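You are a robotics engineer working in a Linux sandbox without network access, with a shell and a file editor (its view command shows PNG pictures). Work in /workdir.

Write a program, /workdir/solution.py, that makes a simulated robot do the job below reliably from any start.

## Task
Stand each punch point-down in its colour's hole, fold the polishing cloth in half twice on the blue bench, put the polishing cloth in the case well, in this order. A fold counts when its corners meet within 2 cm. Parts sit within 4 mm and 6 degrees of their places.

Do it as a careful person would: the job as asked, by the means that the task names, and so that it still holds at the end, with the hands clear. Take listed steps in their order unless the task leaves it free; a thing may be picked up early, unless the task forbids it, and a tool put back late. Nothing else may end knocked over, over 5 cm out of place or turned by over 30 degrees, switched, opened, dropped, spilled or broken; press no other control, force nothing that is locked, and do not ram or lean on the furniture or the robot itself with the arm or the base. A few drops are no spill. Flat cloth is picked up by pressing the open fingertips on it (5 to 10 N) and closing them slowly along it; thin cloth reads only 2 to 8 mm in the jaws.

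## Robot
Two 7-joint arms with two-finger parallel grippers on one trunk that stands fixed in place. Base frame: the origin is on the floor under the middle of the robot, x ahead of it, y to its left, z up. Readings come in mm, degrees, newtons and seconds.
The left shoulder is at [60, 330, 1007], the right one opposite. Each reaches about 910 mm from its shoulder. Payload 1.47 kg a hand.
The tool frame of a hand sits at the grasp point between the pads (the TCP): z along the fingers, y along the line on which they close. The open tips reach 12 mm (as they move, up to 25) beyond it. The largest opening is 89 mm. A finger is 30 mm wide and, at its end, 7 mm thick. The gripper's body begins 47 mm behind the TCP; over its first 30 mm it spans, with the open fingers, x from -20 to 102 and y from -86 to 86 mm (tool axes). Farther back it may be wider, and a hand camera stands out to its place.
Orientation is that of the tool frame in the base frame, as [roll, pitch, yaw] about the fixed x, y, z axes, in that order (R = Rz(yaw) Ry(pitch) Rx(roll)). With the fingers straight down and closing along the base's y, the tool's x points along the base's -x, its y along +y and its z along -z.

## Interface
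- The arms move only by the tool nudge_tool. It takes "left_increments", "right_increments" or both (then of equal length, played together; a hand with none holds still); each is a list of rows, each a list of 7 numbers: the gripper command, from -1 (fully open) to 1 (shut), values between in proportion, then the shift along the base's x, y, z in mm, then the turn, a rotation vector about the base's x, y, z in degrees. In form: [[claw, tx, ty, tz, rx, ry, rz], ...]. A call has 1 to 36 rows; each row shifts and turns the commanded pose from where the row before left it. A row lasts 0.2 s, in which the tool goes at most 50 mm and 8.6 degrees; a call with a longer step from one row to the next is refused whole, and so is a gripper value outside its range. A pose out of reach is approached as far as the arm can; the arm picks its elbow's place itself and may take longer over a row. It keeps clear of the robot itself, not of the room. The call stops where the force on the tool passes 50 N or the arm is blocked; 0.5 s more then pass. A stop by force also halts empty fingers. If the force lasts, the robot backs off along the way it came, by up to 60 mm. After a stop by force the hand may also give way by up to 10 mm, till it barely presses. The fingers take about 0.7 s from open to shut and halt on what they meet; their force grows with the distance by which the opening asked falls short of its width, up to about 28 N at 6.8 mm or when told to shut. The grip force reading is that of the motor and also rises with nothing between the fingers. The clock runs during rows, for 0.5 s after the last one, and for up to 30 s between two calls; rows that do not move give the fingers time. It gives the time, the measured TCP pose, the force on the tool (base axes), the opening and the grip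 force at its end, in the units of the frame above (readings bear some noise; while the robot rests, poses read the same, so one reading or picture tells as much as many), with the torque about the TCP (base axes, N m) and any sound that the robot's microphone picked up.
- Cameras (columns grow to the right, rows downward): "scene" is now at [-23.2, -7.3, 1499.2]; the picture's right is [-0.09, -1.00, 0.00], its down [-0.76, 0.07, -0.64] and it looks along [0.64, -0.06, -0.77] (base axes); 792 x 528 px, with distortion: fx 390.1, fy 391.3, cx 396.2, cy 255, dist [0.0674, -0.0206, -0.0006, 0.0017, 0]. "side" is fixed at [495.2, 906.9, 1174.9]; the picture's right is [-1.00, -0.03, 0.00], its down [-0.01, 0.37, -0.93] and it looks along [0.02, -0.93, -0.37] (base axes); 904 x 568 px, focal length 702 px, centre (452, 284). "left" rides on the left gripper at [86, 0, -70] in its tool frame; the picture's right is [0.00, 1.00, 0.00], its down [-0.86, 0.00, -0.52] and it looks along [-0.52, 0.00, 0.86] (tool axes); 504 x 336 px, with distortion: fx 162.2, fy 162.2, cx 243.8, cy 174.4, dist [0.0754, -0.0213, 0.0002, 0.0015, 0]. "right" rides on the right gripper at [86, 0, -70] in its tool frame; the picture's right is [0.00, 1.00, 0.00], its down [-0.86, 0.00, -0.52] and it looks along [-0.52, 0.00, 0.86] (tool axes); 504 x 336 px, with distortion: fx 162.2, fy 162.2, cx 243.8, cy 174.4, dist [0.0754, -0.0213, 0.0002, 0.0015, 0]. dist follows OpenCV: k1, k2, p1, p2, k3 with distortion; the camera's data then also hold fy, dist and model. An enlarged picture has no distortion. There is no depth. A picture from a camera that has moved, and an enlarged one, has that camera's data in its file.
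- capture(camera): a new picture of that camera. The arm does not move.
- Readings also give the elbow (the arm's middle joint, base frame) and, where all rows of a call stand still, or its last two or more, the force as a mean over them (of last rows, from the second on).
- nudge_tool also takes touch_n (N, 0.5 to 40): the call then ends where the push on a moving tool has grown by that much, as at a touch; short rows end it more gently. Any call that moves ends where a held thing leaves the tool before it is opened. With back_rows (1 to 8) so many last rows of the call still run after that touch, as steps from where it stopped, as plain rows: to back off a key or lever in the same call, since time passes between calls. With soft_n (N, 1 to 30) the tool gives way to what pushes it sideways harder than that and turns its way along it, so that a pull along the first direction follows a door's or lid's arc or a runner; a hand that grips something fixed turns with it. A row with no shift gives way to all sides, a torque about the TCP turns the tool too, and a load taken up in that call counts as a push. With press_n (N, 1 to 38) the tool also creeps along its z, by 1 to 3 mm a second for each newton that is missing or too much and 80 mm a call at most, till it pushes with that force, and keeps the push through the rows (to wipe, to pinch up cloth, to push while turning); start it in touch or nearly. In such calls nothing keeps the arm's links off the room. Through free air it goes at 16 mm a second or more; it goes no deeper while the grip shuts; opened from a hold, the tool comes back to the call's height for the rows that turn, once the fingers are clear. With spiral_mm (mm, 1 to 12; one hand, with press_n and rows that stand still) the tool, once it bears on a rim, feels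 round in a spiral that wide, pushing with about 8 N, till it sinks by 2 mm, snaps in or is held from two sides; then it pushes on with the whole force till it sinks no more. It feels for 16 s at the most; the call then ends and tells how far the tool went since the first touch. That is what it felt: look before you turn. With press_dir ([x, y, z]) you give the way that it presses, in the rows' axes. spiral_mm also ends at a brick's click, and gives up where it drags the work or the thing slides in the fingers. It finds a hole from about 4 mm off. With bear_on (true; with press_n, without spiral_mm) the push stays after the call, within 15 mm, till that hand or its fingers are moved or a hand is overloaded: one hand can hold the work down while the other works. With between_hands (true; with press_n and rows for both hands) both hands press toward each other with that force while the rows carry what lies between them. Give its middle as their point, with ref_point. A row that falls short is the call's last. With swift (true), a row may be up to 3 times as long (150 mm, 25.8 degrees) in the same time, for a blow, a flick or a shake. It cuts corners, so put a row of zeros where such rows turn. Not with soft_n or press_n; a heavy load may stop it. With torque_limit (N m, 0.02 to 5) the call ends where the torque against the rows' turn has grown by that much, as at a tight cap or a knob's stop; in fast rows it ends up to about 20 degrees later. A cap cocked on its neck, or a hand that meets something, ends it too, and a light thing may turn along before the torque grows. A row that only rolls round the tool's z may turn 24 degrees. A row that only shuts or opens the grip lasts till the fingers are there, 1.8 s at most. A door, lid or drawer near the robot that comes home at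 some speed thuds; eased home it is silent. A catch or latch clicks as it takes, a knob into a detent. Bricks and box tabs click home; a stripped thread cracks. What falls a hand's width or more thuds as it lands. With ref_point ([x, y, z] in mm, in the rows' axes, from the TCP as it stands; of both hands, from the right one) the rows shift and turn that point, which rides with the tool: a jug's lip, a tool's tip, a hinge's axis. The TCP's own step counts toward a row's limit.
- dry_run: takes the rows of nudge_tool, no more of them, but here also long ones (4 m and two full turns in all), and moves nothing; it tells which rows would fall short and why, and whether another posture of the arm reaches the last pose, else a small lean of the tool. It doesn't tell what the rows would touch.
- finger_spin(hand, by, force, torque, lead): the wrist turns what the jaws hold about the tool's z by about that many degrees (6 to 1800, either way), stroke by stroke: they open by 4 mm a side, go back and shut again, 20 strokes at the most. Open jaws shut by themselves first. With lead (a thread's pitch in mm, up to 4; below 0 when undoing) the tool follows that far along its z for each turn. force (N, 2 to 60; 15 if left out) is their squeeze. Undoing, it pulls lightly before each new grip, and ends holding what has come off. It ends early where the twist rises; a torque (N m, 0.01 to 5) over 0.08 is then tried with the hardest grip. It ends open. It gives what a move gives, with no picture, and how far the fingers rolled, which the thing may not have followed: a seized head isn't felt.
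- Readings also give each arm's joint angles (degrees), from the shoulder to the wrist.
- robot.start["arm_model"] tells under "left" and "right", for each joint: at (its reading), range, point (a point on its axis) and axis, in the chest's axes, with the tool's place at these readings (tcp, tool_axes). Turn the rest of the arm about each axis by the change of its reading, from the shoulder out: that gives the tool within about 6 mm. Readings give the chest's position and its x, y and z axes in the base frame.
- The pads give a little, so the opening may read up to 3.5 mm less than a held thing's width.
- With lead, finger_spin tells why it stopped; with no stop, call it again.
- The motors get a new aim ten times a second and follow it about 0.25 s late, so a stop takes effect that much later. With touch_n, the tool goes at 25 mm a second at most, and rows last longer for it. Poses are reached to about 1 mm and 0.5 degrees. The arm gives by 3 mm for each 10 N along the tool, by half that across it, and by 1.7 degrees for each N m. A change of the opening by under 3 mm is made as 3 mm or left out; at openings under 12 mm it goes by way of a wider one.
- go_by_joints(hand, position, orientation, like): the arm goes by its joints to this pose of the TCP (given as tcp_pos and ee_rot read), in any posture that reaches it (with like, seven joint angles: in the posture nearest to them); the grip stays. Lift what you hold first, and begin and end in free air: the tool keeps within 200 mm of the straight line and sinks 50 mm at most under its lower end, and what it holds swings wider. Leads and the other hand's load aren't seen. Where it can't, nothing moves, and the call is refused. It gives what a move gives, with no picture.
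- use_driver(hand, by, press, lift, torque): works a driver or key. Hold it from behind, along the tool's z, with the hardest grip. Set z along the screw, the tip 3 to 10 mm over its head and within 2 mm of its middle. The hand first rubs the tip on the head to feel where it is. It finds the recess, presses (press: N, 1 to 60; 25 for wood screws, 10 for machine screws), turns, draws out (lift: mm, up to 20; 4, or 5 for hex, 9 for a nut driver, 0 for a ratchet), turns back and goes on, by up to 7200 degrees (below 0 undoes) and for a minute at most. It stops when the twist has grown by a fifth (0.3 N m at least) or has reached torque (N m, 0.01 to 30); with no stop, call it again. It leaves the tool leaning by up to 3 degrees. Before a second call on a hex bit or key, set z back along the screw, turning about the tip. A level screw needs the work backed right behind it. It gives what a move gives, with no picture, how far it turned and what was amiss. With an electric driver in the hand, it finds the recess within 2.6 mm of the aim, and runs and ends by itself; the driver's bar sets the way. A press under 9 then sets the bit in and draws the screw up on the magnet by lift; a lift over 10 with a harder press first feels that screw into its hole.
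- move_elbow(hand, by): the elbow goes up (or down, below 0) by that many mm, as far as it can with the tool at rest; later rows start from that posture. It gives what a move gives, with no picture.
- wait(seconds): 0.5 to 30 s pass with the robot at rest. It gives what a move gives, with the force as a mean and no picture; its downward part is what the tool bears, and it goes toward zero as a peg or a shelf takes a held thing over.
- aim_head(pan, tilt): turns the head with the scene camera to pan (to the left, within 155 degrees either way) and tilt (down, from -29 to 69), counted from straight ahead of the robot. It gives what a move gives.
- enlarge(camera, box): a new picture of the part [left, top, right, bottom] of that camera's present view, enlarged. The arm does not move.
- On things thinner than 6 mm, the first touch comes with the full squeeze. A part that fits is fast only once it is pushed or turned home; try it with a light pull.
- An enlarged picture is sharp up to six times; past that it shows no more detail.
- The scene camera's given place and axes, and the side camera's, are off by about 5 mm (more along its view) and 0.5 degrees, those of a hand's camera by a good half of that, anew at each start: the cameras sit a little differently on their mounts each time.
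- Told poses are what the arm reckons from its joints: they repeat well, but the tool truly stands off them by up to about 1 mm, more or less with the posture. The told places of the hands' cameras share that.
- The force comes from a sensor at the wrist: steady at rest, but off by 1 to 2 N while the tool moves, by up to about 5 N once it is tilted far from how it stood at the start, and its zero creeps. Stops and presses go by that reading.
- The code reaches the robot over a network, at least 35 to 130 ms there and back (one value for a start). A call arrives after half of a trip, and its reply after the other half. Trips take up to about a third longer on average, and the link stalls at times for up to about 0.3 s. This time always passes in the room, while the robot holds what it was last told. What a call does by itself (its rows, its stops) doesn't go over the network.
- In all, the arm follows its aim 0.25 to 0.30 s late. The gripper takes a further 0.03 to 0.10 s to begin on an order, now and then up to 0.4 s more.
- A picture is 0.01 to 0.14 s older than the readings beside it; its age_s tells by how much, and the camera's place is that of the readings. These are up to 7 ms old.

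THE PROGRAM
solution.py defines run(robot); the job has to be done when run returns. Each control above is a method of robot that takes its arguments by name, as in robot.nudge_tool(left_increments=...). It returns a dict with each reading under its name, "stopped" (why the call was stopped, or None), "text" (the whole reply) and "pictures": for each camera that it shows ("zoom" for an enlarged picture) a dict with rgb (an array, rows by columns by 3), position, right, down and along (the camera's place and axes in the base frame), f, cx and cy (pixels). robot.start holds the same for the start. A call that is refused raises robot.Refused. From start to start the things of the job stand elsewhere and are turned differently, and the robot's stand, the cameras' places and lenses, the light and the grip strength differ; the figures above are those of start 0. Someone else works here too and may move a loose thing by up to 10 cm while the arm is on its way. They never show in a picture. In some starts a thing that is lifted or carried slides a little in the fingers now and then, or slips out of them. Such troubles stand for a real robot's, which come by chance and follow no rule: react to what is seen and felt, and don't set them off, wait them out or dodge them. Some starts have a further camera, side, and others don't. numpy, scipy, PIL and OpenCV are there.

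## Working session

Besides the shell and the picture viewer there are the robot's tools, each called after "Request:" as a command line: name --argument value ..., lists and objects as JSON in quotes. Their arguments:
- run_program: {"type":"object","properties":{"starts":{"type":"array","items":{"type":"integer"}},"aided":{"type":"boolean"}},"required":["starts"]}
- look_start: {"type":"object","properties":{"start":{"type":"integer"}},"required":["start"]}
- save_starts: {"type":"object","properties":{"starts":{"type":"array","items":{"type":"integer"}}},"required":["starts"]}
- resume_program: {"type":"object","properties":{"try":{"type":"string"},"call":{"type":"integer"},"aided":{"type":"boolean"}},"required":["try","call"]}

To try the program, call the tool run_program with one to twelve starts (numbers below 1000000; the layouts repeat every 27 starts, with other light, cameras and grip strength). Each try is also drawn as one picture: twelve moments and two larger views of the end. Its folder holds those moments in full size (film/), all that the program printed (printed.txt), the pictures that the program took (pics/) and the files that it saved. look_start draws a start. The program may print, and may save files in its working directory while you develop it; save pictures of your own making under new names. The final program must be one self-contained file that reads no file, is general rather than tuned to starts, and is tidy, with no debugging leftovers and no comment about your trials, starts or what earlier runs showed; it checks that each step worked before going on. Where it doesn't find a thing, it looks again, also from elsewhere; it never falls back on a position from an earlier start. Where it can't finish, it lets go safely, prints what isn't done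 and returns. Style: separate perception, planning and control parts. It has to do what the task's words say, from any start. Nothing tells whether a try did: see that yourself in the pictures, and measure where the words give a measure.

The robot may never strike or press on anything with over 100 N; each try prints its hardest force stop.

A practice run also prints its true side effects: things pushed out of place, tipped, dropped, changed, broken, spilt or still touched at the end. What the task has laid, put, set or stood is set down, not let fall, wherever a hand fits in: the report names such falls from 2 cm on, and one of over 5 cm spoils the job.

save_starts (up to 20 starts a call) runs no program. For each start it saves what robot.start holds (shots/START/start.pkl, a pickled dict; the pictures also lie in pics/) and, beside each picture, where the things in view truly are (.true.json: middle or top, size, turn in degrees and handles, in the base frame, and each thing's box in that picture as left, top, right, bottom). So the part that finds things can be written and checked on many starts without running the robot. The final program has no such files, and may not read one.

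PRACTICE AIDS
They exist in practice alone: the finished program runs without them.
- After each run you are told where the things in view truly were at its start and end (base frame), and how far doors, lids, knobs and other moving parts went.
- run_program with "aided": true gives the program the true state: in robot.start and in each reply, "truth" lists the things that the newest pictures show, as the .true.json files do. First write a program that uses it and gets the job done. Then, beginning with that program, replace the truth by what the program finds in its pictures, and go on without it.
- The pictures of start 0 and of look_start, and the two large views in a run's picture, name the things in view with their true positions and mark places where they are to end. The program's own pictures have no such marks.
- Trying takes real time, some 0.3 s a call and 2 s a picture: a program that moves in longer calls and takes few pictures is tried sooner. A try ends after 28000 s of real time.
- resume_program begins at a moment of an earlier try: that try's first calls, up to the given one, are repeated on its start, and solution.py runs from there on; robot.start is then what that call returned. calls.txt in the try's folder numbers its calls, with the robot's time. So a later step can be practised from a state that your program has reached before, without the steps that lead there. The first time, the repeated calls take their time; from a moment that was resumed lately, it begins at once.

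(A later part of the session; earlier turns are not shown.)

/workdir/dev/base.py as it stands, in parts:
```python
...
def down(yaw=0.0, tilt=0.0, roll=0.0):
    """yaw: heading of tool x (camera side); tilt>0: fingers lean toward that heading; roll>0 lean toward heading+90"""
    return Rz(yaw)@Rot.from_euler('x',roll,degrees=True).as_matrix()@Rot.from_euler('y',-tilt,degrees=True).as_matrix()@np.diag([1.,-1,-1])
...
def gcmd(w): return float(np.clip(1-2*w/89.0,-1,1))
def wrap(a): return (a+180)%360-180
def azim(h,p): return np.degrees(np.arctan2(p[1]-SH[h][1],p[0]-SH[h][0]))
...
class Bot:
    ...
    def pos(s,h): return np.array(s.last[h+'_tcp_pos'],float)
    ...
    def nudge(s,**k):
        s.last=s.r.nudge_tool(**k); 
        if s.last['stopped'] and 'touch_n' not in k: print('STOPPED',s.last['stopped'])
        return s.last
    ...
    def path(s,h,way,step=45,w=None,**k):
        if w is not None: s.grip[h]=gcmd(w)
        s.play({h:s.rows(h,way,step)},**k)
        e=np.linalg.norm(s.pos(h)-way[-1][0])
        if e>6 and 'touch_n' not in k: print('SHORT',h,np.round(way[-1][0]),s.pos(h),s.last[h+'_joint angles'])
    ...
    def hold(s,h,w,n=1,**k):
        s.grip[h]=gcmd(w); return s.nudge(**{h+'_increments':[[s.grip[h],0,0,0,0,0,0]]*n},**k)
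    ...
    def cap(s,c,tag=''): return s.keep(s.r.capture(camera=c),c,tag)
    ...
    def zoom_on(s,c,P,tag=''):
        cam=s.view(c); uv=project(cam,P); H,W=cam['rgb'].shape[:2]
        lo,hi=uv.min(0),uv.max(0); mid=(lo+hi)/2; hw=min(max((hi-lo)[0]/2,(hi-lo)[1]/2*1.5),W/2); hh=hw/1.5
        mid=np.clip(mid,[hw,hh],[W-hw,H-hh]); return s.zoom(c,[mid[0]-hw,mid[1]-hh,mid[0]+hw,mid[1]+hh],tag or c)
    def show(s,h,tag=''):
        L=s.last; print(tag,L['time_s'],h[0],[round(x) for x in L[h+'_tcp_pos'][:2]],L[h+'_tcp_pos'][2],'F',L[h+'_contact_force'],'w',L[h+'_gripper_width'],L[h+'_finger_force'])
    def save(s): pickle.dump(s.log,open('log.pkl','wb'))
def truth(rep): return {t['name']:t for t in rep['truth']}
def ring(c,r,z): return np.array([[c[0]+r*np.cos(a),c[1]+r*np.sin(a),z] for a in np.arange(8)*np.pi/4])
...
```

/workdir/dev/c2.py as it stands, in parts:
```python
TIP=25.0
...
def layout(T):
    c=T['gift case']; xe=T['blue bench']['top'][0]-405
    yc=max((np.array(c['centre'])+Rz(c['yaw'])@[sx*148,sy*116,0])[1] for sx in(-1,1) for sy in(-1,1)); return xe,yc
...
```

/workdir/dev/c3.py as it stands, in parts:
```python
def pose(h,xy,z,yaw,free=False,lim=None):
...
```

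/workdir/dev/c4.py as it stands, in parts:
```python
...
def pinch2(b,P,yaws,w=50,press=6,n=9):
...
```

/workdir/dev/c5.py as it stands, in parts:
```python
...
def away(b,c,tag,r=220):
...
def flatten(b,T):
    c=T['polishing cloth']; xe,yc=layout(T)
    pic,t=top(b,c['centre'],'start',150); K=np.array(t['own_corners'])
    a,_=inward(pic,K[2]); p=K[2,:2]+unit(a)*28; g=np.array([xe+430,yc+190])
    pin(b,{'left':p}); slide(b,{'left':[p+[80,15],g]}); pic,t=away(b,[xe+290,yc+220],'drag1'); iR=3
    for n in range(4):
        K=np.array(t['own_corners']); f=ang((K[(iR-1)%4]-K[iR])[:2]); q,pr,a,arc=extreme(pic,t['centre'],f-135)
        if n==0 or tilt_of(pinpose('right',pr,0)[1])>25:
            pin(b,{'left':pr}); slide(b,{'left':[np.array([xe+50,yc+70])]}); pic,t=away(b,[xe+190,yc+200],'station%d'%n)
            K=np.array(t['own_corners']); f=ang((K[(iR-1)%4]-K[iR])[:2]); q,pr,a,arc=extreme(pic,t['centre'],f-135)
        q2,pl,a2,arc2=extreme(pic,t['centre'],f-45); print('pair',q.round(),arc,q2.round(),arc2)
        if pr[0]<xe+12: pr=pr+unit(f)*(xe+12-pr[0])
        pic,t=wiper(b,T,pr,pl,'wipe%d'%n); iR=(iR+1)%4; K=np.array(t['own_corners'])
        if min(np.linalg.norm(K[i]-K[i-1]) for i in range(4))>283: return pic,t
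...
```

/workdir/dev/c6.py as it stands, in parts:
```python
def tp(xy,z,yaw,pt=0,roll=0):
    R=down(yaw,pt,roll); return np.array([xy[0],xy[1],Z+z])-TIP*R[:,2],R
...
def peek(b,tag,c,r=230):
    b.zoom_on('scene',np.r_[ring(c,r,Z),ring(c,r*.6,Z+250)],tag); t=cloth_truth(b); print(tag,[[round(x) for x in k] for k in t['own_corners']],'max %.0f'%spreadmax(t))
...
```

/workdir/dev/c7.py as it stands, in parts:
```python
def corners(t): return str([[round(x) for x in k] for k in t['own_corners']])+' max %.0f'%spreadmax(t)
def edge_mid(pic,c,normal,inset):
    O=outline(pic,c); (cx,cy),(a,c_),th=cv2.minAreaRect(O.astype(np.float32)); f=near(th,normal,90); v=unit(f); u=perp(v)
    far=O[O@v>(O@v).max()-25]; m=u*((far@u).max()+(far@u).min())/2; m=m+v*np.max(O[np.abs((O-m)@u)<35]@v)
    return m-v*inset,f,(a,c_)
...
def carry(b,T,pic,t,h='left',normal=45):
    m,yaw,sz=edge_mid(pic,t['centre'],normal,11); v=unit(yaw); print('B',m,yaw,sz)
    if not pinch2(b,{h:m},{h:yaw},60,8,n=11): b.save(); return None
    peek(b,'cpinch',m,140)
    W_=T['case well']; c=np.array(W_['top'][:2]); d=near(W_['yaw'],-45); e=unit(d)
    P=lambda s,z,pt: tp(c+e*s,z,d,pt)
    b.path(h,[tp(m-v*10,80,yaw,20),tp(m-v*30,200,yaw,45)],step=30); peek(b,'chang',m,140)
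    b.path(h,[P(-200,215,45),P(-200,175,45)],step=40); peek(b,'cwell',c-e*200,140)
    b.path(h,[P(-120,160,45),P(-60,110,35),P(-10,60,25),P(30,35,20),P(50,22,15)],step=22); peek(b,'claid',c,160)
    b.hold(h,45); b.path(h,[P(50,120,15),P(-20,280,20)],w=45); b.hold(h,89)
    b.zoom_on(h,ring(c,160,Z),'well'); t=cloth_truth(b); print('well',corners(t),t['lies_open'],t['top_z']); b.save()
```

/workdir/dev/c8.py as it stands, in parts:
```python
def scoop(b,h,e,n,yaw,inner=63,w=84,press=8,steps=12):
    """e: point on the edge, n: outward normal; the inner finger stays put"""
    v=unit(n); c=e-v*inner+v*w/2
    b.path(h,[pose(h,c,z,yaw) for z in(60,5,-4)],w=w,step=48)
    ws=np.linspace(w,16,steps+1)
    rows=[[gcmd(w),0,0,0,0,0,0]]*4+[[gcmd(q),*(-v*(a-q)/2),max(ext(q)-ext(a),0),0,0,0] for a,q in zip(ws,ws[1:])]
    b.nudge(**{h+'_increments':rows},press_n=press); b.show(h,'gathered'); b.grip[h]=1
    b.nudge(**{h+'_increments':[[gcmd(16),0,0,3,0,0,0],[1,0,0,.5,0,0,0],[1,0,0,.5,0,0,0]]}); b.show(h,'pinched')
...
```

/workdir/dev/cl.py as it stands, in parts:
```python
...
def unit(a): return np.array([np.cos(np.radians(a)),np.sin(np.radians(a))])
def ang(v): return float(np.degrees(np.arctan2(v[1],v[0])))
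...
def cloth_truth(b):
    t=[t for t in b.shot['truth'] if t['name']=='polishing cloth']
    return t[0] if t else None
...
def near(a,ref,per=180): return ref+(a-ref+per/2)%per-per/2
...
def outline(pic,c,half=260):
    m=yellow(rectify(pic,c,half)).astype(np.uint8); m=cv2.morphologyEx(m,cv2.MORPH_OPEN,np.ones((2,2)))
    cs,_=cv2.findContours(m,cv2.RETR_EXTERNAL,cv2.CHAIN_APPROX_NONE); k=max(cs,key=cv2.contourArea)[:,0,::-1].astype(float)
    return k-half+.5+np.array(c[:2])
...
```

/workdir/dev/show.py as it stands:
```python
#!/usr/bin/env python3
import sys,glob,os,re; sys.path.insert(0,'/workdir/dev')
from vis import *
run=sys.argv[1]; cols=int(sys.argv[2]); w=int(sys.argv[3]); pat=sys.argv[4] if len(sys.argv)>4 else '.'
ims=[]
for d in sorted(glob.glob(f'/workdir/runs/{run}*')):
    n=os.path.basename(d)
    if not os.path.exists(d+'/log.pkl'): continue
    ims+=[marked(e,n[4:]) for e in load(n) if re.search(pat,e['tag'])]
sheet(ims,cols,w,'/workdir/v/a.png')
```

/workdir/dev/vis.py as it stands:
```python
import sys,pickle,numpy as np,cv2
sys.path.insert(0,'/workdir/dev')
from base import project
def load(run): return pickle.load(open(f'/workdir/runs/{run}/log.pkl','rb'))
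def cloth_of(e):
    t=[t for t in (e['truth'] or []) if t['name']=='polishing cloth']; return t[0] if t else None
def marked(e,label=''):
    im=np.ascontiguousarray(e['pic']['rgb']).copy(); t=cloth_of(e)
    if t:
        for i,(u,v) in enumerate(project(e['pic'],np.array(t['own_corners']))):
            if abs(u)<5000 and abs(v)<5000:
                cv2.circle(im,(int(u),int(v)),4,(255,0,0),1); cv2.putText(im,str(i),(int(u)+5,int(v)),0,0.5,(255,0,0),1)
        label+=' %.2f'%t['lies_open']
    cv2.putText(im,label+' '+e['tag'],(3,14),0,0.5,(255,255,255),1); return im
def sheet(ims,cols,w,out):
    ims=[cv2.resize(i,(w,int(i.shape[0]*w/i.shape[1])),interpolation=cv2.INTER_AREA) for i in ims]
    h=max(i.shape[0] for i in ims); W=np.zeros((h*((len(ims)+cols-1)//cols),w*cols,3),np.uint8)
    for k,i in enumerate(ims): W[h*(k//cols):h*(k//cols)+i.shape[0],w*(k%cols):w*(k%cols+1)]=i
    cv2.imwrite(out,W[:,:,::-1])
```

View /workdir/v/a.png

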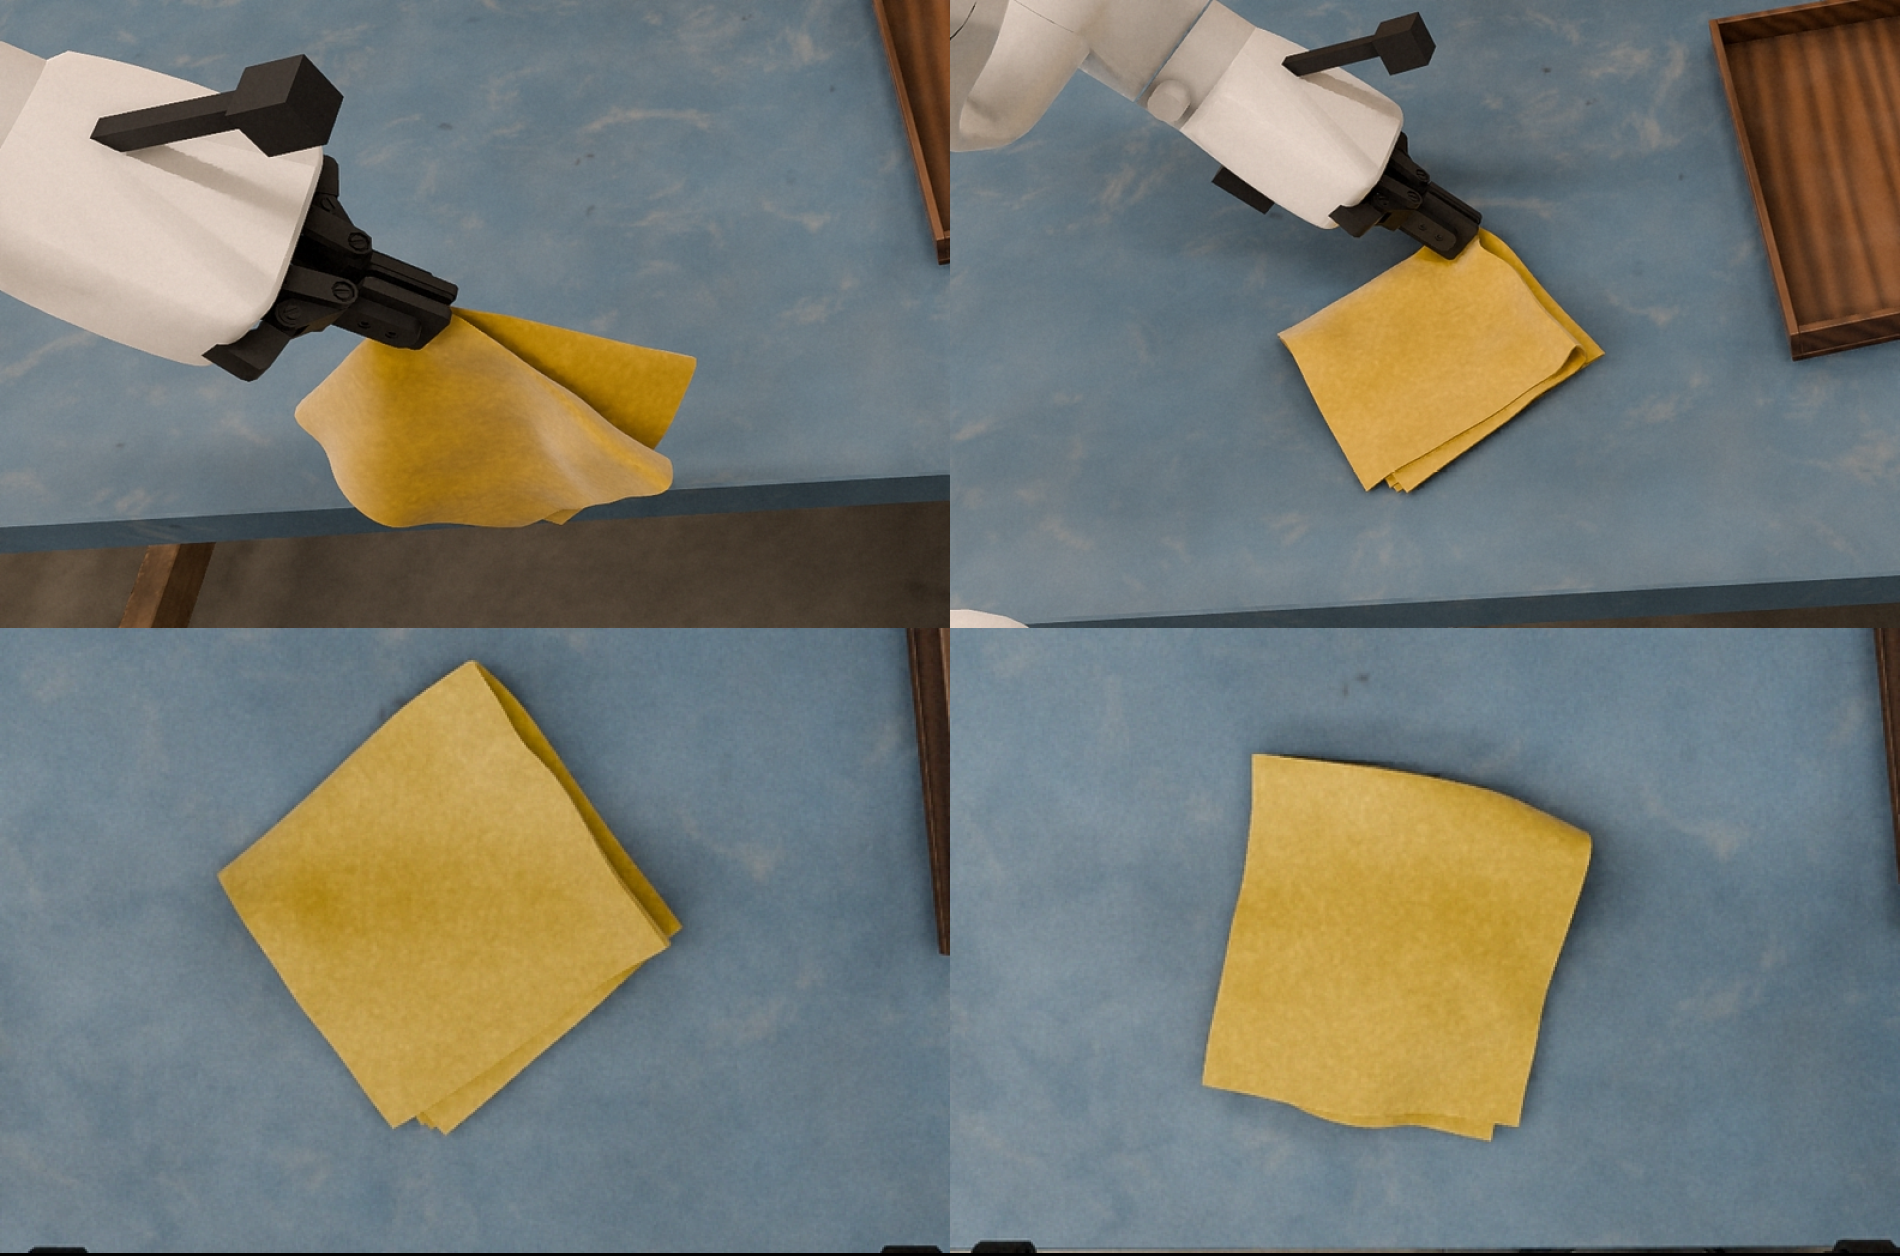

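```bash
cd /workdir; python3 - <<'E'
import pickle,numpy as np
s=pickle.load(open('shots/0/start.pkl','rb'))
print(s.keys())
for h in ('left','right'):
    m=s['arm_model'][h]; print(m)
E
ls runs/018_start16/ runs/018_start16/film
```

```text
dict_keys(['stopped', 'text', 'time_s', 'left_tcp_pos', 'left_ee_rot', 'left_contact_force', 'left_moment', 'left_gripper_width', 'left_finger_force', 'left_joint angles', 'left_elbow', 'right_tcp_pos', 'right_ee_rot', 'right_contact_force', 'right_moment', 'right_gripper_width', 'right_finger_force', 'right_joint angles', 'right_elbow', 'chest position', 'chest axes', 'head pan, tilt', 'pictures', 'arm_model'])
{'at': [38.99, -17.76, -15.14, 122.68, -4.74, 74.53, -154.16], 'range': [[-175.0, 175.0], [-116.0, 118.0], [-175.0, 175.0], [-3.0, 181.0], [-175.0, 175.0], [-95.0, 178.0], [-175.0, 175.0]], 'point': [[60.0, 330.0, 0.0], [60.0, 330.0, 0.0], [-9.5, 386.2, 279.0], [36.7, 366.5, 294.5], [355.2, 219.6, 277.7], [355.2, 219.6, 277.7], [423.6, 186.5, 180.7]], 'axis': [[0.0, 0.0, -1.0], [0.6291, 0.7773, 0.0], [0.2371, -0.1919, -0.9524], [0.414, 0.9068, -0.0796], [-0.8677, 0.4196, 0.2665], [0.4353, 0.9003, -0.0001], [-0.0002, 0.0002, 1.0]], 'slides': [False, False, False, False, False, False, False], 'tcp': [423.7, 186.5, 30.9], 'tool_axes': [[-1.0, -0.0006, -0.0002], [-0.0006, 1.0, -0.0002], [0.0002, -0.0002, -1.0]]}
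{'at': [-26.14, 8.39, -14.84, 85.54, 2.13, 86.36, 139.0], 'range': [[-175.0, 175.0], [-116.0, 118.0], [-175.0, 175.0], [-3.0, 181.0], [-175.0, 175.0], [-95.0, 178.0], [-175.0, 175.0]], 'point': [[60.0, -330.0, 0.0], [60.0, -330.0, 0.0], [98.4, -348.8, 289.9], [137.5, -383.0, 282.5], [401.3, -608.1, 337.9], [401.3, -608.1, 337.9], [458.7, -657.9, 240.9]], 'axis': [[0.0, 0.0, 1.0], [0.4405, 0.8977, 0.0], [0.131, -0.0643, 0.9893], [0.6532, 0.7562, -0.0374], [0.7537, -0.6542, -0.0637], [0.6555, 0.7552, -0.0004], [-0.0004, -0.0002, -1.0]], 'slides': [False, False, False, False, False, False, False], 'tcp': [458.6, -658.0, 91.1], 'tool_axes': [[-1.0, -0.0007, 0.0004], [-0.0007, 1.0, -0.0002], [-0.0004, -0.0002, -1.0]]}
runs/018_start16/:
calls.txt
film
film.png
log.pkl
pics
printed.txt
solution.py

runs/018_start16/film:
00_72s.png
01_72s.png
02_77s.png
03_88s.png
04_94s.png
05_100s.png
06_100s.png
07_106s.png
08_113s.png
09_120s.png
10_129s.png
11_130s.png
```

View /workdir/runs/018_start16/film.png

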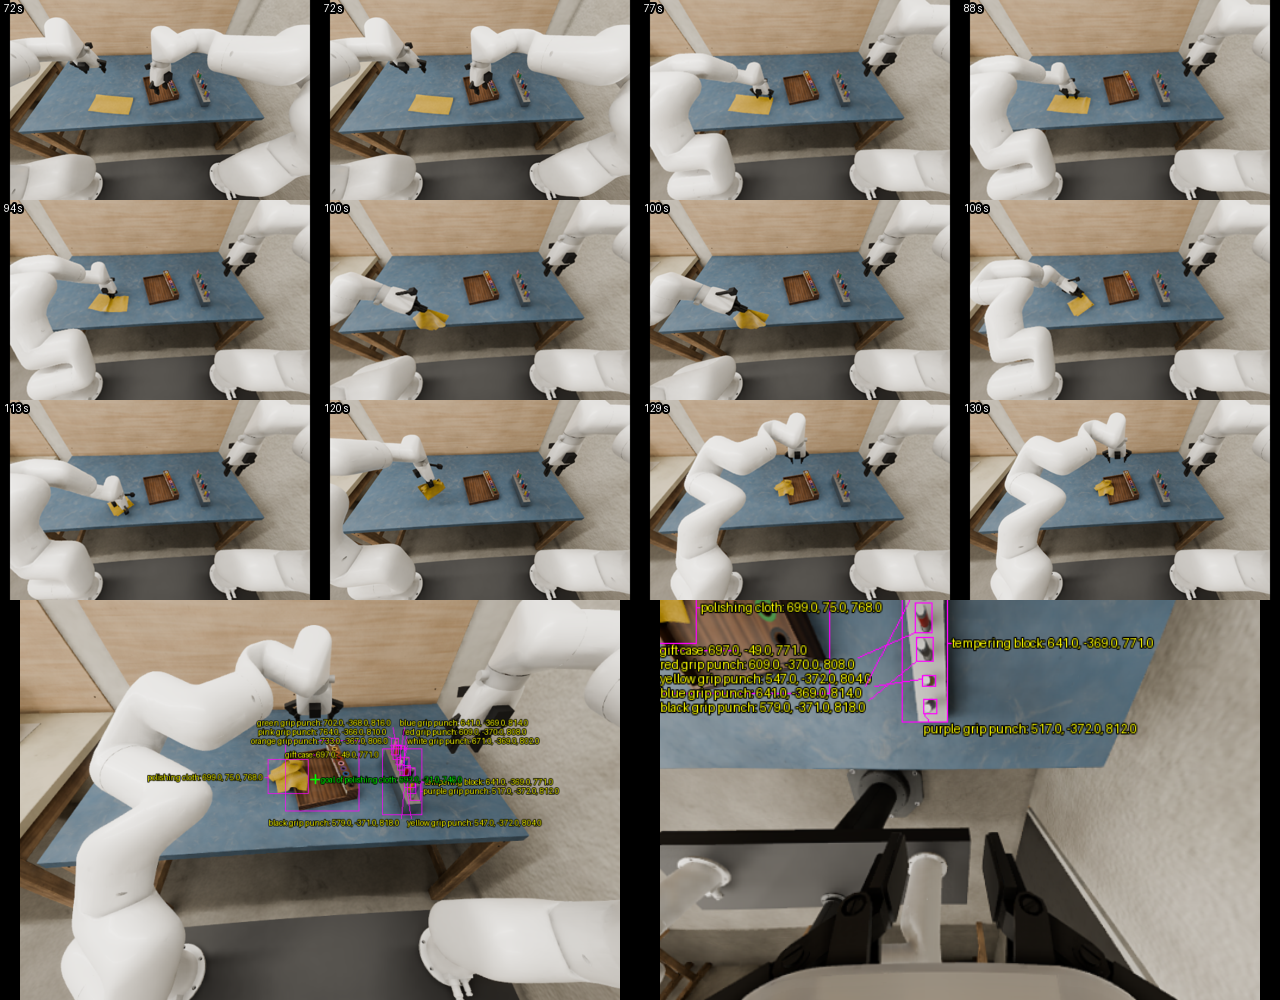

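```bash
cd /workdir; cat > dev/c9.py <<'E'
def diamond(pic,c):
    O=outline(pic,c); return {k:O[np.argmax(O@unit(a))] for k,a in(('M',0),('A',-90),('B',90),('C',180))}
def stroke(b,p,d,yaw,press=8,h='left'):
    b.path(h,[pose(h,p,z,yaw) for z in(60,25)],w=0,step=48); b.path(h,[pose(h,p,3,yaw)],step=8)
    b.nudge(**{h+'_increments':[[1,0,0,0,0,0,0]]*3+[[1,*(d/3),0,0,0,0]]*3},press_n=press); b.show(h,'stroke')
def push(b,D,xe,over,h='left'):
    u=(D['M']-D['C']); a=ang(u); u=unit(a); w=70
    p=D['M']-u*(w/2-15); d=xe-over-D['C'][0]
    b.path(h,[pose(h,p+u*25,60,a),pose(h,p+u*25,-1,a)],w=w,step=40)
    b.path(h,[pose(h,p,-1,a),pose(h,p+[d,0],-1,a)],step=12); b.show(h,'pushed')
    b.path(h,[pose(h,p+[d+12,0],-1,a)])
def edge_grip(b,h,c,xe,psi,theta=45):
    R=down(psi-90,0,90-theta); z=R[:,2]; e=unit(psi)
    x=xe-4-15*abs(e[1]); q=c+e*(x-c[0]-0)/e[0]; q[1]=c[1]+(q[1]-c[1])*.5; tip=np.array([*q,Z+5]); p=tip-TIP*z
    b.path(h,[(p-[*(e*90),-120],R),(p-[*(e*70),-5],R)],w=80,step=48); b.path(h,[(p,R)],step=25); b.cap(h,'egrip')
    b.nudge(**{h+'_increments':[[gcmd(w),0,0,0,0,0,0] for w in np.linspace(70,10,5)]+[[1,0,0,0,0,0,0]]}); b.grip[h]=1; b.show(h,'gripped'); b.cap(h,'egrip')
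    return q
def lay(b,T,h,q,psi,L=178):
    W_=T['case well']; c=np.array(W_['top'][:2]); t=W_['yaw']+90
    sg=min((1,-1),key=lambda s:abs(wrap(t+45*s-azim(h,c)))); beta=t+45*sg; e=unit(beta); M=c+e*104; y=near(beta-90,psi-90)
    P=lambda l,z,dy: pose(h,M-e*l,z+6,y-sg*dy,True)
    b.path(h,[tp(q+unit(psi)*20,70,psi-90,0,35),pose(h,q+unit(psi)*90,230,psi-90,True)],step=25); peek(b,'chang',q+unit(psi)*90,140)
    b.path(h,[P(30,260,35),P(5,L+8,35)],step=35); peek(b,'cwell',c,160)
    b.path(h,[P(55,L-45,15),P(110,L-95,0),P(160,28,0),P(L,7,0)],step=18); peek(b,'claid',c,160)
    b.hold(h,30); b.path(h,[P(L+8,50,0),P(L,150,0),tp(c-[30,0],280,30,25)],w=30); b.hold(h,89)
    b.zoom_on(h,ring(c,160,Z),'well'); t=cloth_truth(b); print('well',corners(t),t['lies_open'],t['top_z']); b.save()
E
cat > dev/e12.py <<'E'
def run(robot):
    b=Bot(robot); b.cap('scene','all'); T=truth(b.shot); xe,yc=layout(T); c=T['polishing cloth']['centre']
    pic=b.zoom_on('left',ring(c,140,Z),'fold2'); t=cloth_truth(b); print(corners(t),t['top_z'])
    D=diamond(pic,c); stroke(b,D['A']+[0,28],unit(-45)*6,-45)
    pic,t=away(b,c,'stroked',140); D=diamond(pic,t['centre'])
    push(b,D,xe,45); pic,t=away(b,[xe+60,c[1]],'pushed',140); D=diamond(pic,t['centre'])
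    b.path('left',[([450,600,1100],down(0))],step=48)
    q=edge_grip(b,'right',D['C'],xe,25); lay(b,T,'right',q,25)
E
cat dev/base.py dev/cl.py dev/c2.py dev/c3.py dev/c4.py dev/c5.py dev/c6.py dev/c7.py dev/c8.py dev/c9.py dev/e12.py > solution.py
```

```text
(no output)
```

Request:
resume_program --try "018_start16" --call 59 --aided true

```text
start 16: the program ran to its end; ended at 159 s after 31 calls; force stops 0; side effects: none; picture: runs/019_start16/film.png
truly, at the start (base frame, mm): gift case middle [697.0, -49.0, 771.0], turned -169.0 degrees; white grip punch middle [671.0, -369.0, 802.0], turned -89.0 degrees; yellow grip punch middle [547.0, -372.0, 804.0], turned -89.0 degrees; orange grip punch middle [733.0, -367.0, 806.0], turned -89.0 degrees; red grip punch middle [609.0, -370.0, 808.0], turned -89.0 degrees; pink grip punch middle [764.0, -366.0, 810.0], turned -89.0 degrees; purple grip punch middle [517.0, -372.0, 812.0], turned -89.0 degrees; blue grip punch middle [641.0, -369.0, 814.0], turned -89.0 degrees; green grip punch middle [702.0, -368.0, 816.0], turned -89.0 degrees; black grip punch middle [579.0, -371.0, 818.0], turned -89.0 degrees; polishing cloth middle [531.0, 209.0, 756.0], its own corners [[541.0, 264.0, 741.0], [602.0, 203.0, 773.0], [623.0, 123.0, 741.0], [427.0, 215.0, 741.0]], 37% lying open; blue bench top [805.0, 50.0, 740.0], turned -90.0 degrees; case well top [693.0, -31.0, 746.0], turned -169.0 degrees
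truly, at the end (base frame, mm): gift case middle [697.0, -49.0, 771.0], turned -169.0 degrees; white grip punch middle [671.0, -369.0, 802.0], turned -89.0 degrees; yellow grip punch middle [547.0, -372.0, 804.0], turned -89.0 degrees; orange grip punch middle [733.0, -367.0, 806.0], turned -89.0 degrees; red grip punch middle [609.0, -370.0, 808.0], turned -89.0 degrees; pink grip punch middle [764.0, -366.0, 810.0], turned -89.0 degrees; purple grip punch middle [517.0, -372.0, 812.0], turned -89.0 degrees; blue grip punch middle [641.0, -369.0, 814.0], turned -89.0 degrees; green grip punch middle [702.0, -368.0, 816.0], turned -89.0 degrees; black grip punch middle [579.0, -371.0, 818.0], turned -89.0 degrees; polishing cloth middle [677.0, -39.0, 750.0], its own corners [[615.0, 16.0, 756.0], [597.0, 21.0, 747.0], [600.0, 17.0, 749.0], [598.0, 4.0, 751.0]], 27% lying open; blue bench top [805.0, 50.0, 740.0], turned -90.0 degrees; case well top [693.0, -31.0, 746.0], turned -169.0 degrees; tempering block middle [641.0, -369.0, 771.0], turned 1.0 degrees
[[451, 282, 742], [450, 264, 741], [452, 268, 742], [448, 258, 743]] max 24 766.0
stroke 115.4 l [543, 180] 769.2 F [-1.8, 1.7, 8.6] w 0.0 22.6
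stroked 118.1 (24) [[452, 277, 745], [449, 265, 741], [452, 269, 742], [447, 258, 743]] 0.28 759.0
  d01 13 d12 5 d23 12 d30 20 d02 9 d13 8
pushed 123.5 l [542, 240] 765.0 F [0.3, 0.1, 0.0] w 69.8 0.2
pushed 126.5 (46) [[375, 240, 745], [377, 228, 741], [378, 232, 742], [376, 221, 743]] 0.28 760.0
  d01 13 d12 4 d23 11 d30 19 d02 9 d13 7
gripped 138.4 r [363, 235] 758.8 F [-13.9, -8.2, 0.3] w 12.5 22.3
SHORT right [466. 275. 993.] [476.4 276.1 996.9] [-105.9, -39.4, 151.1, 69.1, 23.1, 52.5, 109.4]
chang [[480, 281, 985], [483, 272, 982], [483, 275, 981], [487, 264, 985]] max 18
cwell [[770, -90, 942], [763, -90, 938], [766, -90, 937], [754, -95, 937]] max 17
claid [[633, 9, 767], [627, 4, 768], [629, 6, 765], [623, -5, 770]] max 17
well [[615, 16, 756], [597, 21, 747], [600, 17, 749], [598, 4, 751]] max 21 0.27 771.0
```

```bash
cd /workdir; python3 dev/show.py 019 4 500 'str|push|egr|c|well'
```

```text
(no output)
```

View /workdir/v/a.png

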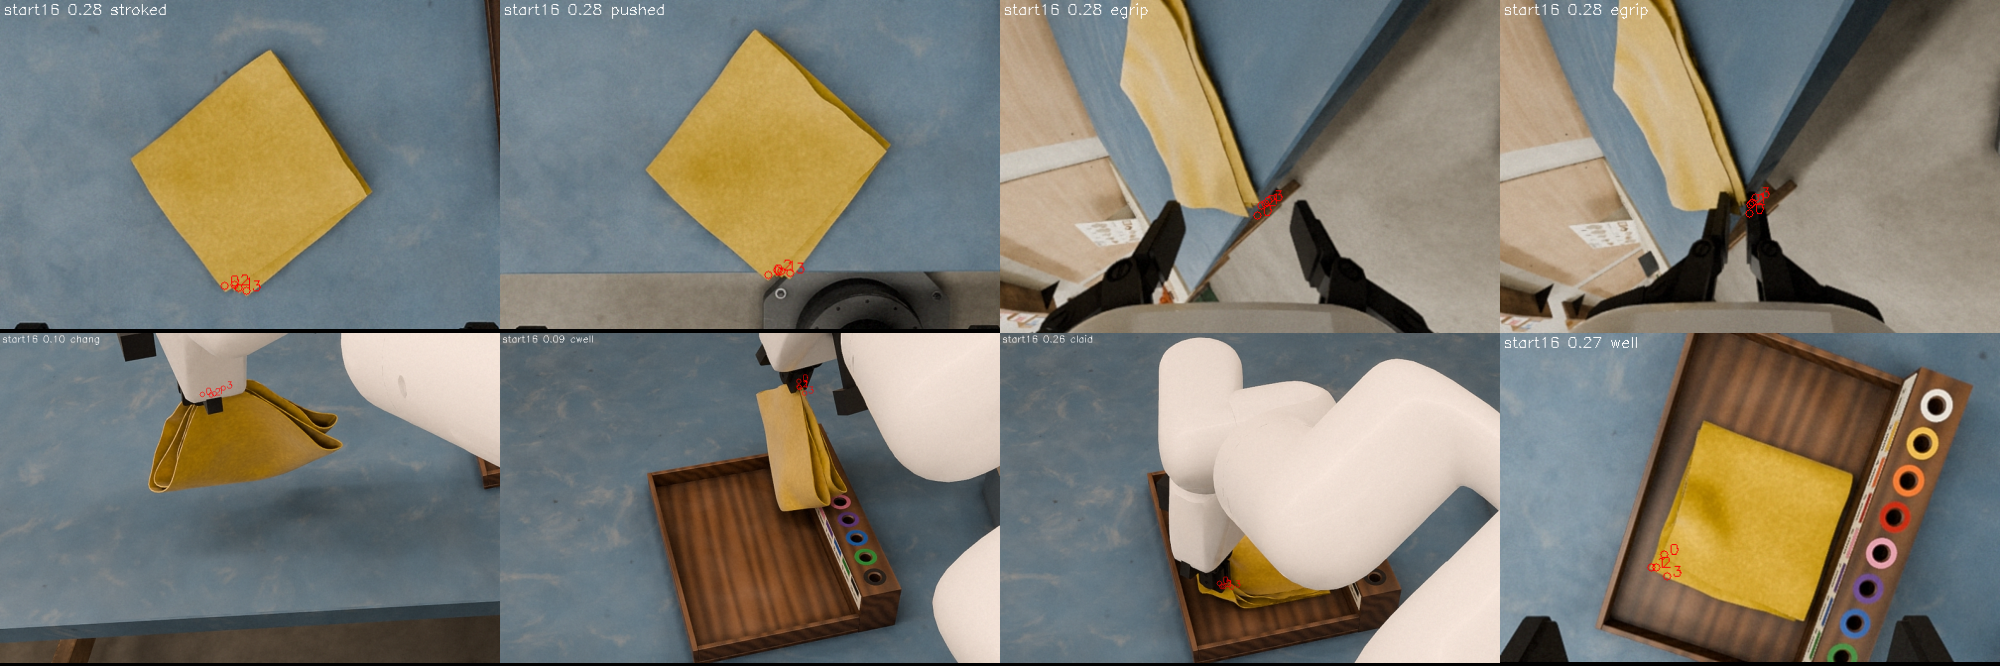

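```bash
cd /workdir; cat > dev/e12.py <<'E'
def quick(b,c,tag):
    b.path('left',[(b.pos('left')+[0,0,60],None)],step=48); peek(b,tag,c,130); print(cloth_truth(b)['top_z'])
def run(robot):
    b=Bot(robot); b.cap('scene','all'); T=truth(b.shot); xe,yc=layout(T); c=T['polishing cloth']['centre']
    pic=b.zoom_on('left',ring(c,140,Z),'fold2'); t=cloth_truth(b); print(corners(t),t['top_z'])
    D=diamond(pic,c)
    stroke(b,D['A']+[0,24],unit(-45)*0,-45,20); quick(b,c,'dabA')
    stroke(b,D['B']+[0,-24],unit(45)*0,45,20); quick(b,c,'dabB')
    p=D['C']+[55,0]; b.path('left',[pose('left',p,z,0) for z in(60,10)],w=0,step=48)
    b.nudge(left_increments=[[1,0,0,0,0,0,0]]*5+[[1,0,-4,0,0,0,0]]*3+[[1,0,0,0,0,0,0]],press_n=4); b.show('left'); quick(b,c,'drag')
    C=np.array([*D['C'],Z+3])
    for i,(yaw,tilt,dist) in enumerate(((0,30,130),(0,60,130),(0,75,150))):
        R=down(yaw,tilt); al=R@np.array([-.52,0,.86]); cam=C+[15,0,0]-al*dist; p=cam-R@np.array([86,0,-70.])
        if p[2]<Z+50: cam=C+[15,0,0]-al*(dist+60); p=cam-R@np.array([86,0,-70.])
        b.path('left',[(p,R)],w=89,step=48); b.zoom_on('left',ring(C+[20,0,0],50,Z),'close')
    b.save()
E
cat dev/base.py dev/cl.py dev/c2.py dev/c3.py dev/c4.py dev/c5.py dev/c6.py dev/c7.py dev/c8.py dev/c9.py dev/e12.py > solution.py
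```

```text
(no output)
```

Request:
resume_program --try "018_start16" --call 59 --aided true

```text
start 16: the program ran to its end; ended at 137 s after 24 calls; force stops 0; side effects: none; picture: runs/020_start16/film.png
truly, at the start (base frame, mm): gift case middle [697.0, -49.0, 771.0], turned -169.0 degrees; white grip punch middle [671.0, -369.0, 802.0], turned -89.0 degrees; yellow grip punch middle [547.0, -372.0, 804.0], turned -89.0 degrees; orange grip punch middle [733.0, -367.0, 806.0], turned -89.0 degrees; red grip punch middle [609.0, -370.0, 808.0], turned -89.0 degrees; pink grip punch middle [764.0, -366.0, 810.0], turned -89.0 degrees; purple grip punch middle [517.0, -372.0, 812.0], turned -89.0 degrees; blue grip punch middle [641.0, -369.0, 814.0], turned -89.0 degrees; green grip punch middle [702.0, -368.0, 816.0], turned -89.0 degrees; black grip punch middle [579.0, -371.0, 818.0], turned -89.0 degrees; polishing cloth middle [531.0, 209.0, 756.0], its own corners [[541.0, 264.0, 741.0], [602.0, 203.0, 773.0], [623.0, 123.0, 741.0], [427.0, 215.0, 741.0]], 37% lying open; blue bench top [805.0, 50.0, 740.0], turned -90.0 degrees; case well top [693.0, -31.0, 746.0], turned -169.0 degrees
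truly, at the end (base frame, mm): gift case middle [697.0, -49.0, 771.0], turned -169.0 degrees; white grip punch middle [671.0, -369.0, 802.0], turned -89.0 degrees; yellow grip punch middle [547.0, -372.0, 804.0], turned -89.0 degrees; orange grip punch middle [733.0, -367.0, 806.0], turned -89.0 degrees; red grip punch middle [609.0, -370.0, 808.0], turned -89.0 degrees; pink grip punch middle [764.0, -366.0, 810.0], turned -89.0 degrees; purple grip punch middle [517.0, -372.0, 812.0], turned -89.0 degrees; blue grip punch middle [641.0, -369.0, 814.0], turned -89.0 degrees; green grip punch middle [702.0, -368.0, 816.0], turned -89.0 degrees; black grip punch middle [579.0, -371.0, 818.0], turned -89.0 degrees; polishing cloth middle [548.0, 245.0, 744.0], its own corners [[451.0, 268.0, 745.0], [450.0, 258.0, 741.0], [452.0, 261.0, 742.0], [447.0, 251.0, 743.0]], 28% lying open; blue bench top [805.0, 50.0, 740.0], turned -90.0 degrees; case well top [693.0, -31.0, 746.0], turned -169.0 degrees; tempering block middle [641.0, -369.0, 771.0], turned 1.0 degrees
[[451, 282, 742], [450, 264, 741], [452, 268, 742], [448, 258, 743]] max 24 766.0
stroke 115.4 l [539, 178] 769.1 F [-5.2, 1.0, 20.3] w 0.0 22.8
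SHORT left [539. 178. 829.] [536.3 179.6 817.8] [3.1, 18.2, 15.0, 120.9, -7.4, 41.6, -22.0]
dabA [[450, 279, 745], [448, 267, 741], [450, 272, 742], [445, 261, 743]] max 19
759.0
stroke 123.5 l [566, 332] 769.1 F [-3.4, -0.2, 18.6] w 0.0 22.4
SHORT left [566. 332. 829.] [562.3 332.4 816.8] [3.1, 18.2, -3.3, 120.5, 1.2, 41.2, 44.2]
dabB [[452, 280, 745], [450, 270, 741], [452, 274, 742], [447, 264, 743]] max 17
759.0
 129.1 l [500, 246] 769.5 F [0.3, 1.5, 4.1] w 0.0 22.1
drag [[451, 268, 745], [450, 258, 741], [452, 261, 742], [447, 251, 743]] max 18
759.0
SHORT left [385. 258. 801.] [400.2 258.  812.1] [4.5, 20.4, 25.0, 177.0, 29.0, -66.2, 0.2]
SHORT left [359. 258. 794.] [389.6 257.2 808.1] [96.9, 59.7, -58.9, 180.3, 2.8, -68.3, 67.7]
```

```bash
cd /workdir; python3 dev/show.py 020 3 640 'dab|drag|close'
```

```text
(no output)
```

View /workdir/v/a.png

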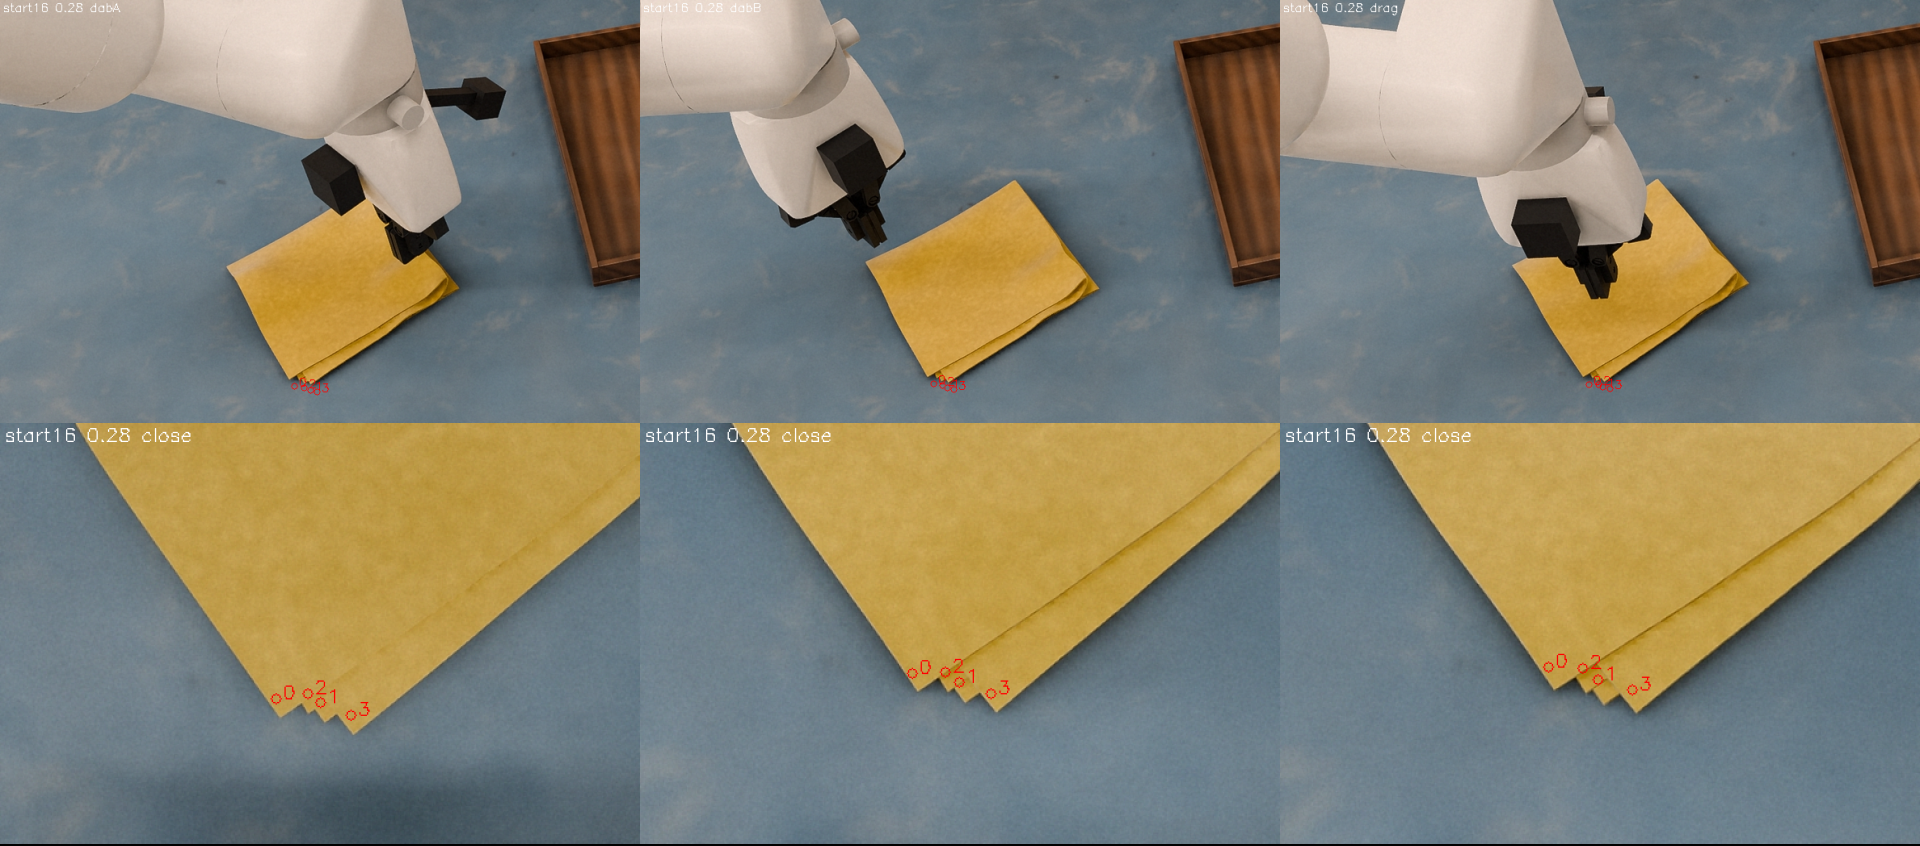

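```bash
cd /workdir; cat > dev/e12.py <<'E'
def run(robot):
    b=Bot(robot); b.cap('scene','all'); T=truth(b.shot); xe,yc=layout(T); c=T['polishing cloth']['centre']
    pic=b.zoom_on('left',ring(c,190,Z),'fold1'); t=cloth_truth(b); print(corners(t),t['top_z'])
    m,yaw,_=edge_mid(pic,t['centre'],0,16); v=unit(yaw)
    if not pinch2(b,{'left':m},{'left':yaw},60,10,n=11): b.save(); return None
    y=yc+200
    b.path('left',[tp(m-v*20,100,yaw,25),tp(m-v*40,225,yaw,55),tp([xe-50,y],225,-90,55)],step=35); peek(b,'shang55',[xe,y+50],140)
    for p in(70,85,60):
        b.path('left',[tp([xe-50,y],225,-90,p)]); peek(b,'shang%d'%p,[xe,y+50],140)
    P=((-50,70,60,0),(-10,45,60,-10),(50,35,55,-15),(225,18,45,-15))
    b.path('left',[tp([xe+x,y],z,-90,pt,r) for x,z,pt,r in P],step=25); peek(b,'slaid',[xe+110,y],140)
    b.hold('left',40)
    away(b,[xe+120,y],'fold2',140)
E
cat dev/base.py dev/cl.py dev/c2.py dev/c3.py dev/c4.py dev/c5.py dev/c6.py dev/c7.py dev/c8.py dev/c9.py dev/e12.py > solution.py
```

```text
(no output)
```

Request:
resume_program --try "018_start16" --call 48 --aided true

```text
start 16: the program ran to its end; ended at 121 s after 21 calls; force stops 0; side effects: none; picture: runs/021_start16/film.png
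truly, at the start (base frame, mm): gift case middle [697.0, -49.0, 771.0], turned -169.0 degrees; white grip punch middle [671.0, -369.0, 802.0], turned -89.0 degrees; yellow grip punch middle [547.0, -372.0, 804.0], turned -89.0 degrees; orange grip punch middle [733.0, -367.0, 806.0], turned -89.0 degrees; red grip punch middle [609.0, -370.0, 808.0], turned -89.0 degrees; pink grip punch middle [764.0, -366.0, 810.0], turned -89.0 degrees; purple grip punch middle [517.0, -372.0, 812.0], turned -89.0 degrees; blue grip punch middle [641.0, -369.0, 814.0], turned -89.0 degrees; green grip punch middle [702.0, -368.0, 816.0], turned -89.0 degrees; black grip punch middle [579.0, -371.0, 818.0], turned -89.0 degrees; polishing cloth middle [531.0, 209.0, 756.0], its own corners [[541.0, 264.0, 741.0], [602.0, 203.0, 773.0], [623.0, 123.0, 741.0], [427.0, 215.0, 741.0]], 37% lying open; blue bench top [805.0, 50.0, 740.0], turned -90.0 degrees; case well top [693.0, -31.0, 746.0], turned -169.0 degrees
truly, at the end (base frame, mm): gift case middle [697.0, -49.0, 771.0], turned -169.0 degrees; white grip punch middle [671.0, -369.0, 802.0], turned -89.0 degrees; yellow grip punch middle [547.0, -372.0, 804.0], turned -89.0 degrees; orange grip punch middle [733.0, -367.0, 806.0], turned -89.0 degrees; red grip punch middle [609.0, -370.0, 808.0], turned -89.0 degrees; pink grip punch middle [764.0, -366.0, 810.0], turned -89.0 degrees; purple grip punch middle [517.0, -372.0, 812.0], turned -89.0 degrees; blue grip punch middle [641.0, -369.0, 814.0], turned -89.0 degrees; green grip punch middle [702.0, -368.0, 816.0], turned -89.0 degrees; black grip punch middle [579.0, -371.0, 818.0], turned -89.0 degrees; polishing cloth middle [551.0, 297.0, 744.0], its own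 corners [[452.0, 318.0, 743.0], [456.0, 290.0, 741.0], [454.0, 302.0, 743.0], [449.0, 311.0, 743.0]], 28% lying open; blue bench top [805.0, 50.0, 740.0], turned -90.0 degrees; case well top [693.0, -31.0, 746.0], turned -169.0 degrees; tempering block middle [641.0, -369.0, 771.0], turned 1.0 degrees
[[463, 195, 743], [511, 486, 743], [514, 484, 741], [467, 196, 741]] max 295 755.0
gathered 93.8 l [617, 327] 767.9 F [-0.7, 0.3, 10.4] w 11.7 9.6
pinched tilt 0 99.9 l [616, 326] 767.4 F [0.8, -0.3, 4.6] w 4.7 8.3
regrip 102.2 l [616, 326] 767.7 F [0.1, 0.0, 0.5] w 3.9 28.0
shang55 [[334, 289, 778], [358, 279, 780], [348, 277, 779], [335, 275, 776]] max 26
shang70 [[325, 259, 786], [345, 249, 789], [342, 249, 787], [333, 245, 786]] max 23
shang85 [[351, 247, 791], [379, 259, 795], [379, 256, 792], [368, 247, 792]] max 31
shang60 [[327, 286, 783], [356, 269, 783], [343, 266, 783], [331, 275, 781]] max 34
slaid [[452, 319, 743], [456, 290, 741], [454, 302, 743], [449, 311, 743]] max 29
fold2 120.6 (152) [[452, 318, 743], [456, 290, 741], [454, 302, 743], [449, 311, 743]] 0.28 766.0
  d01 28 d12 12 d23 10 d30 8 d02 16 d13 22
```

```bash
cd /workdir; python3 dev/show.py 021 3 640 'sh|sl|fold2'
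```

```text
(no output)
```

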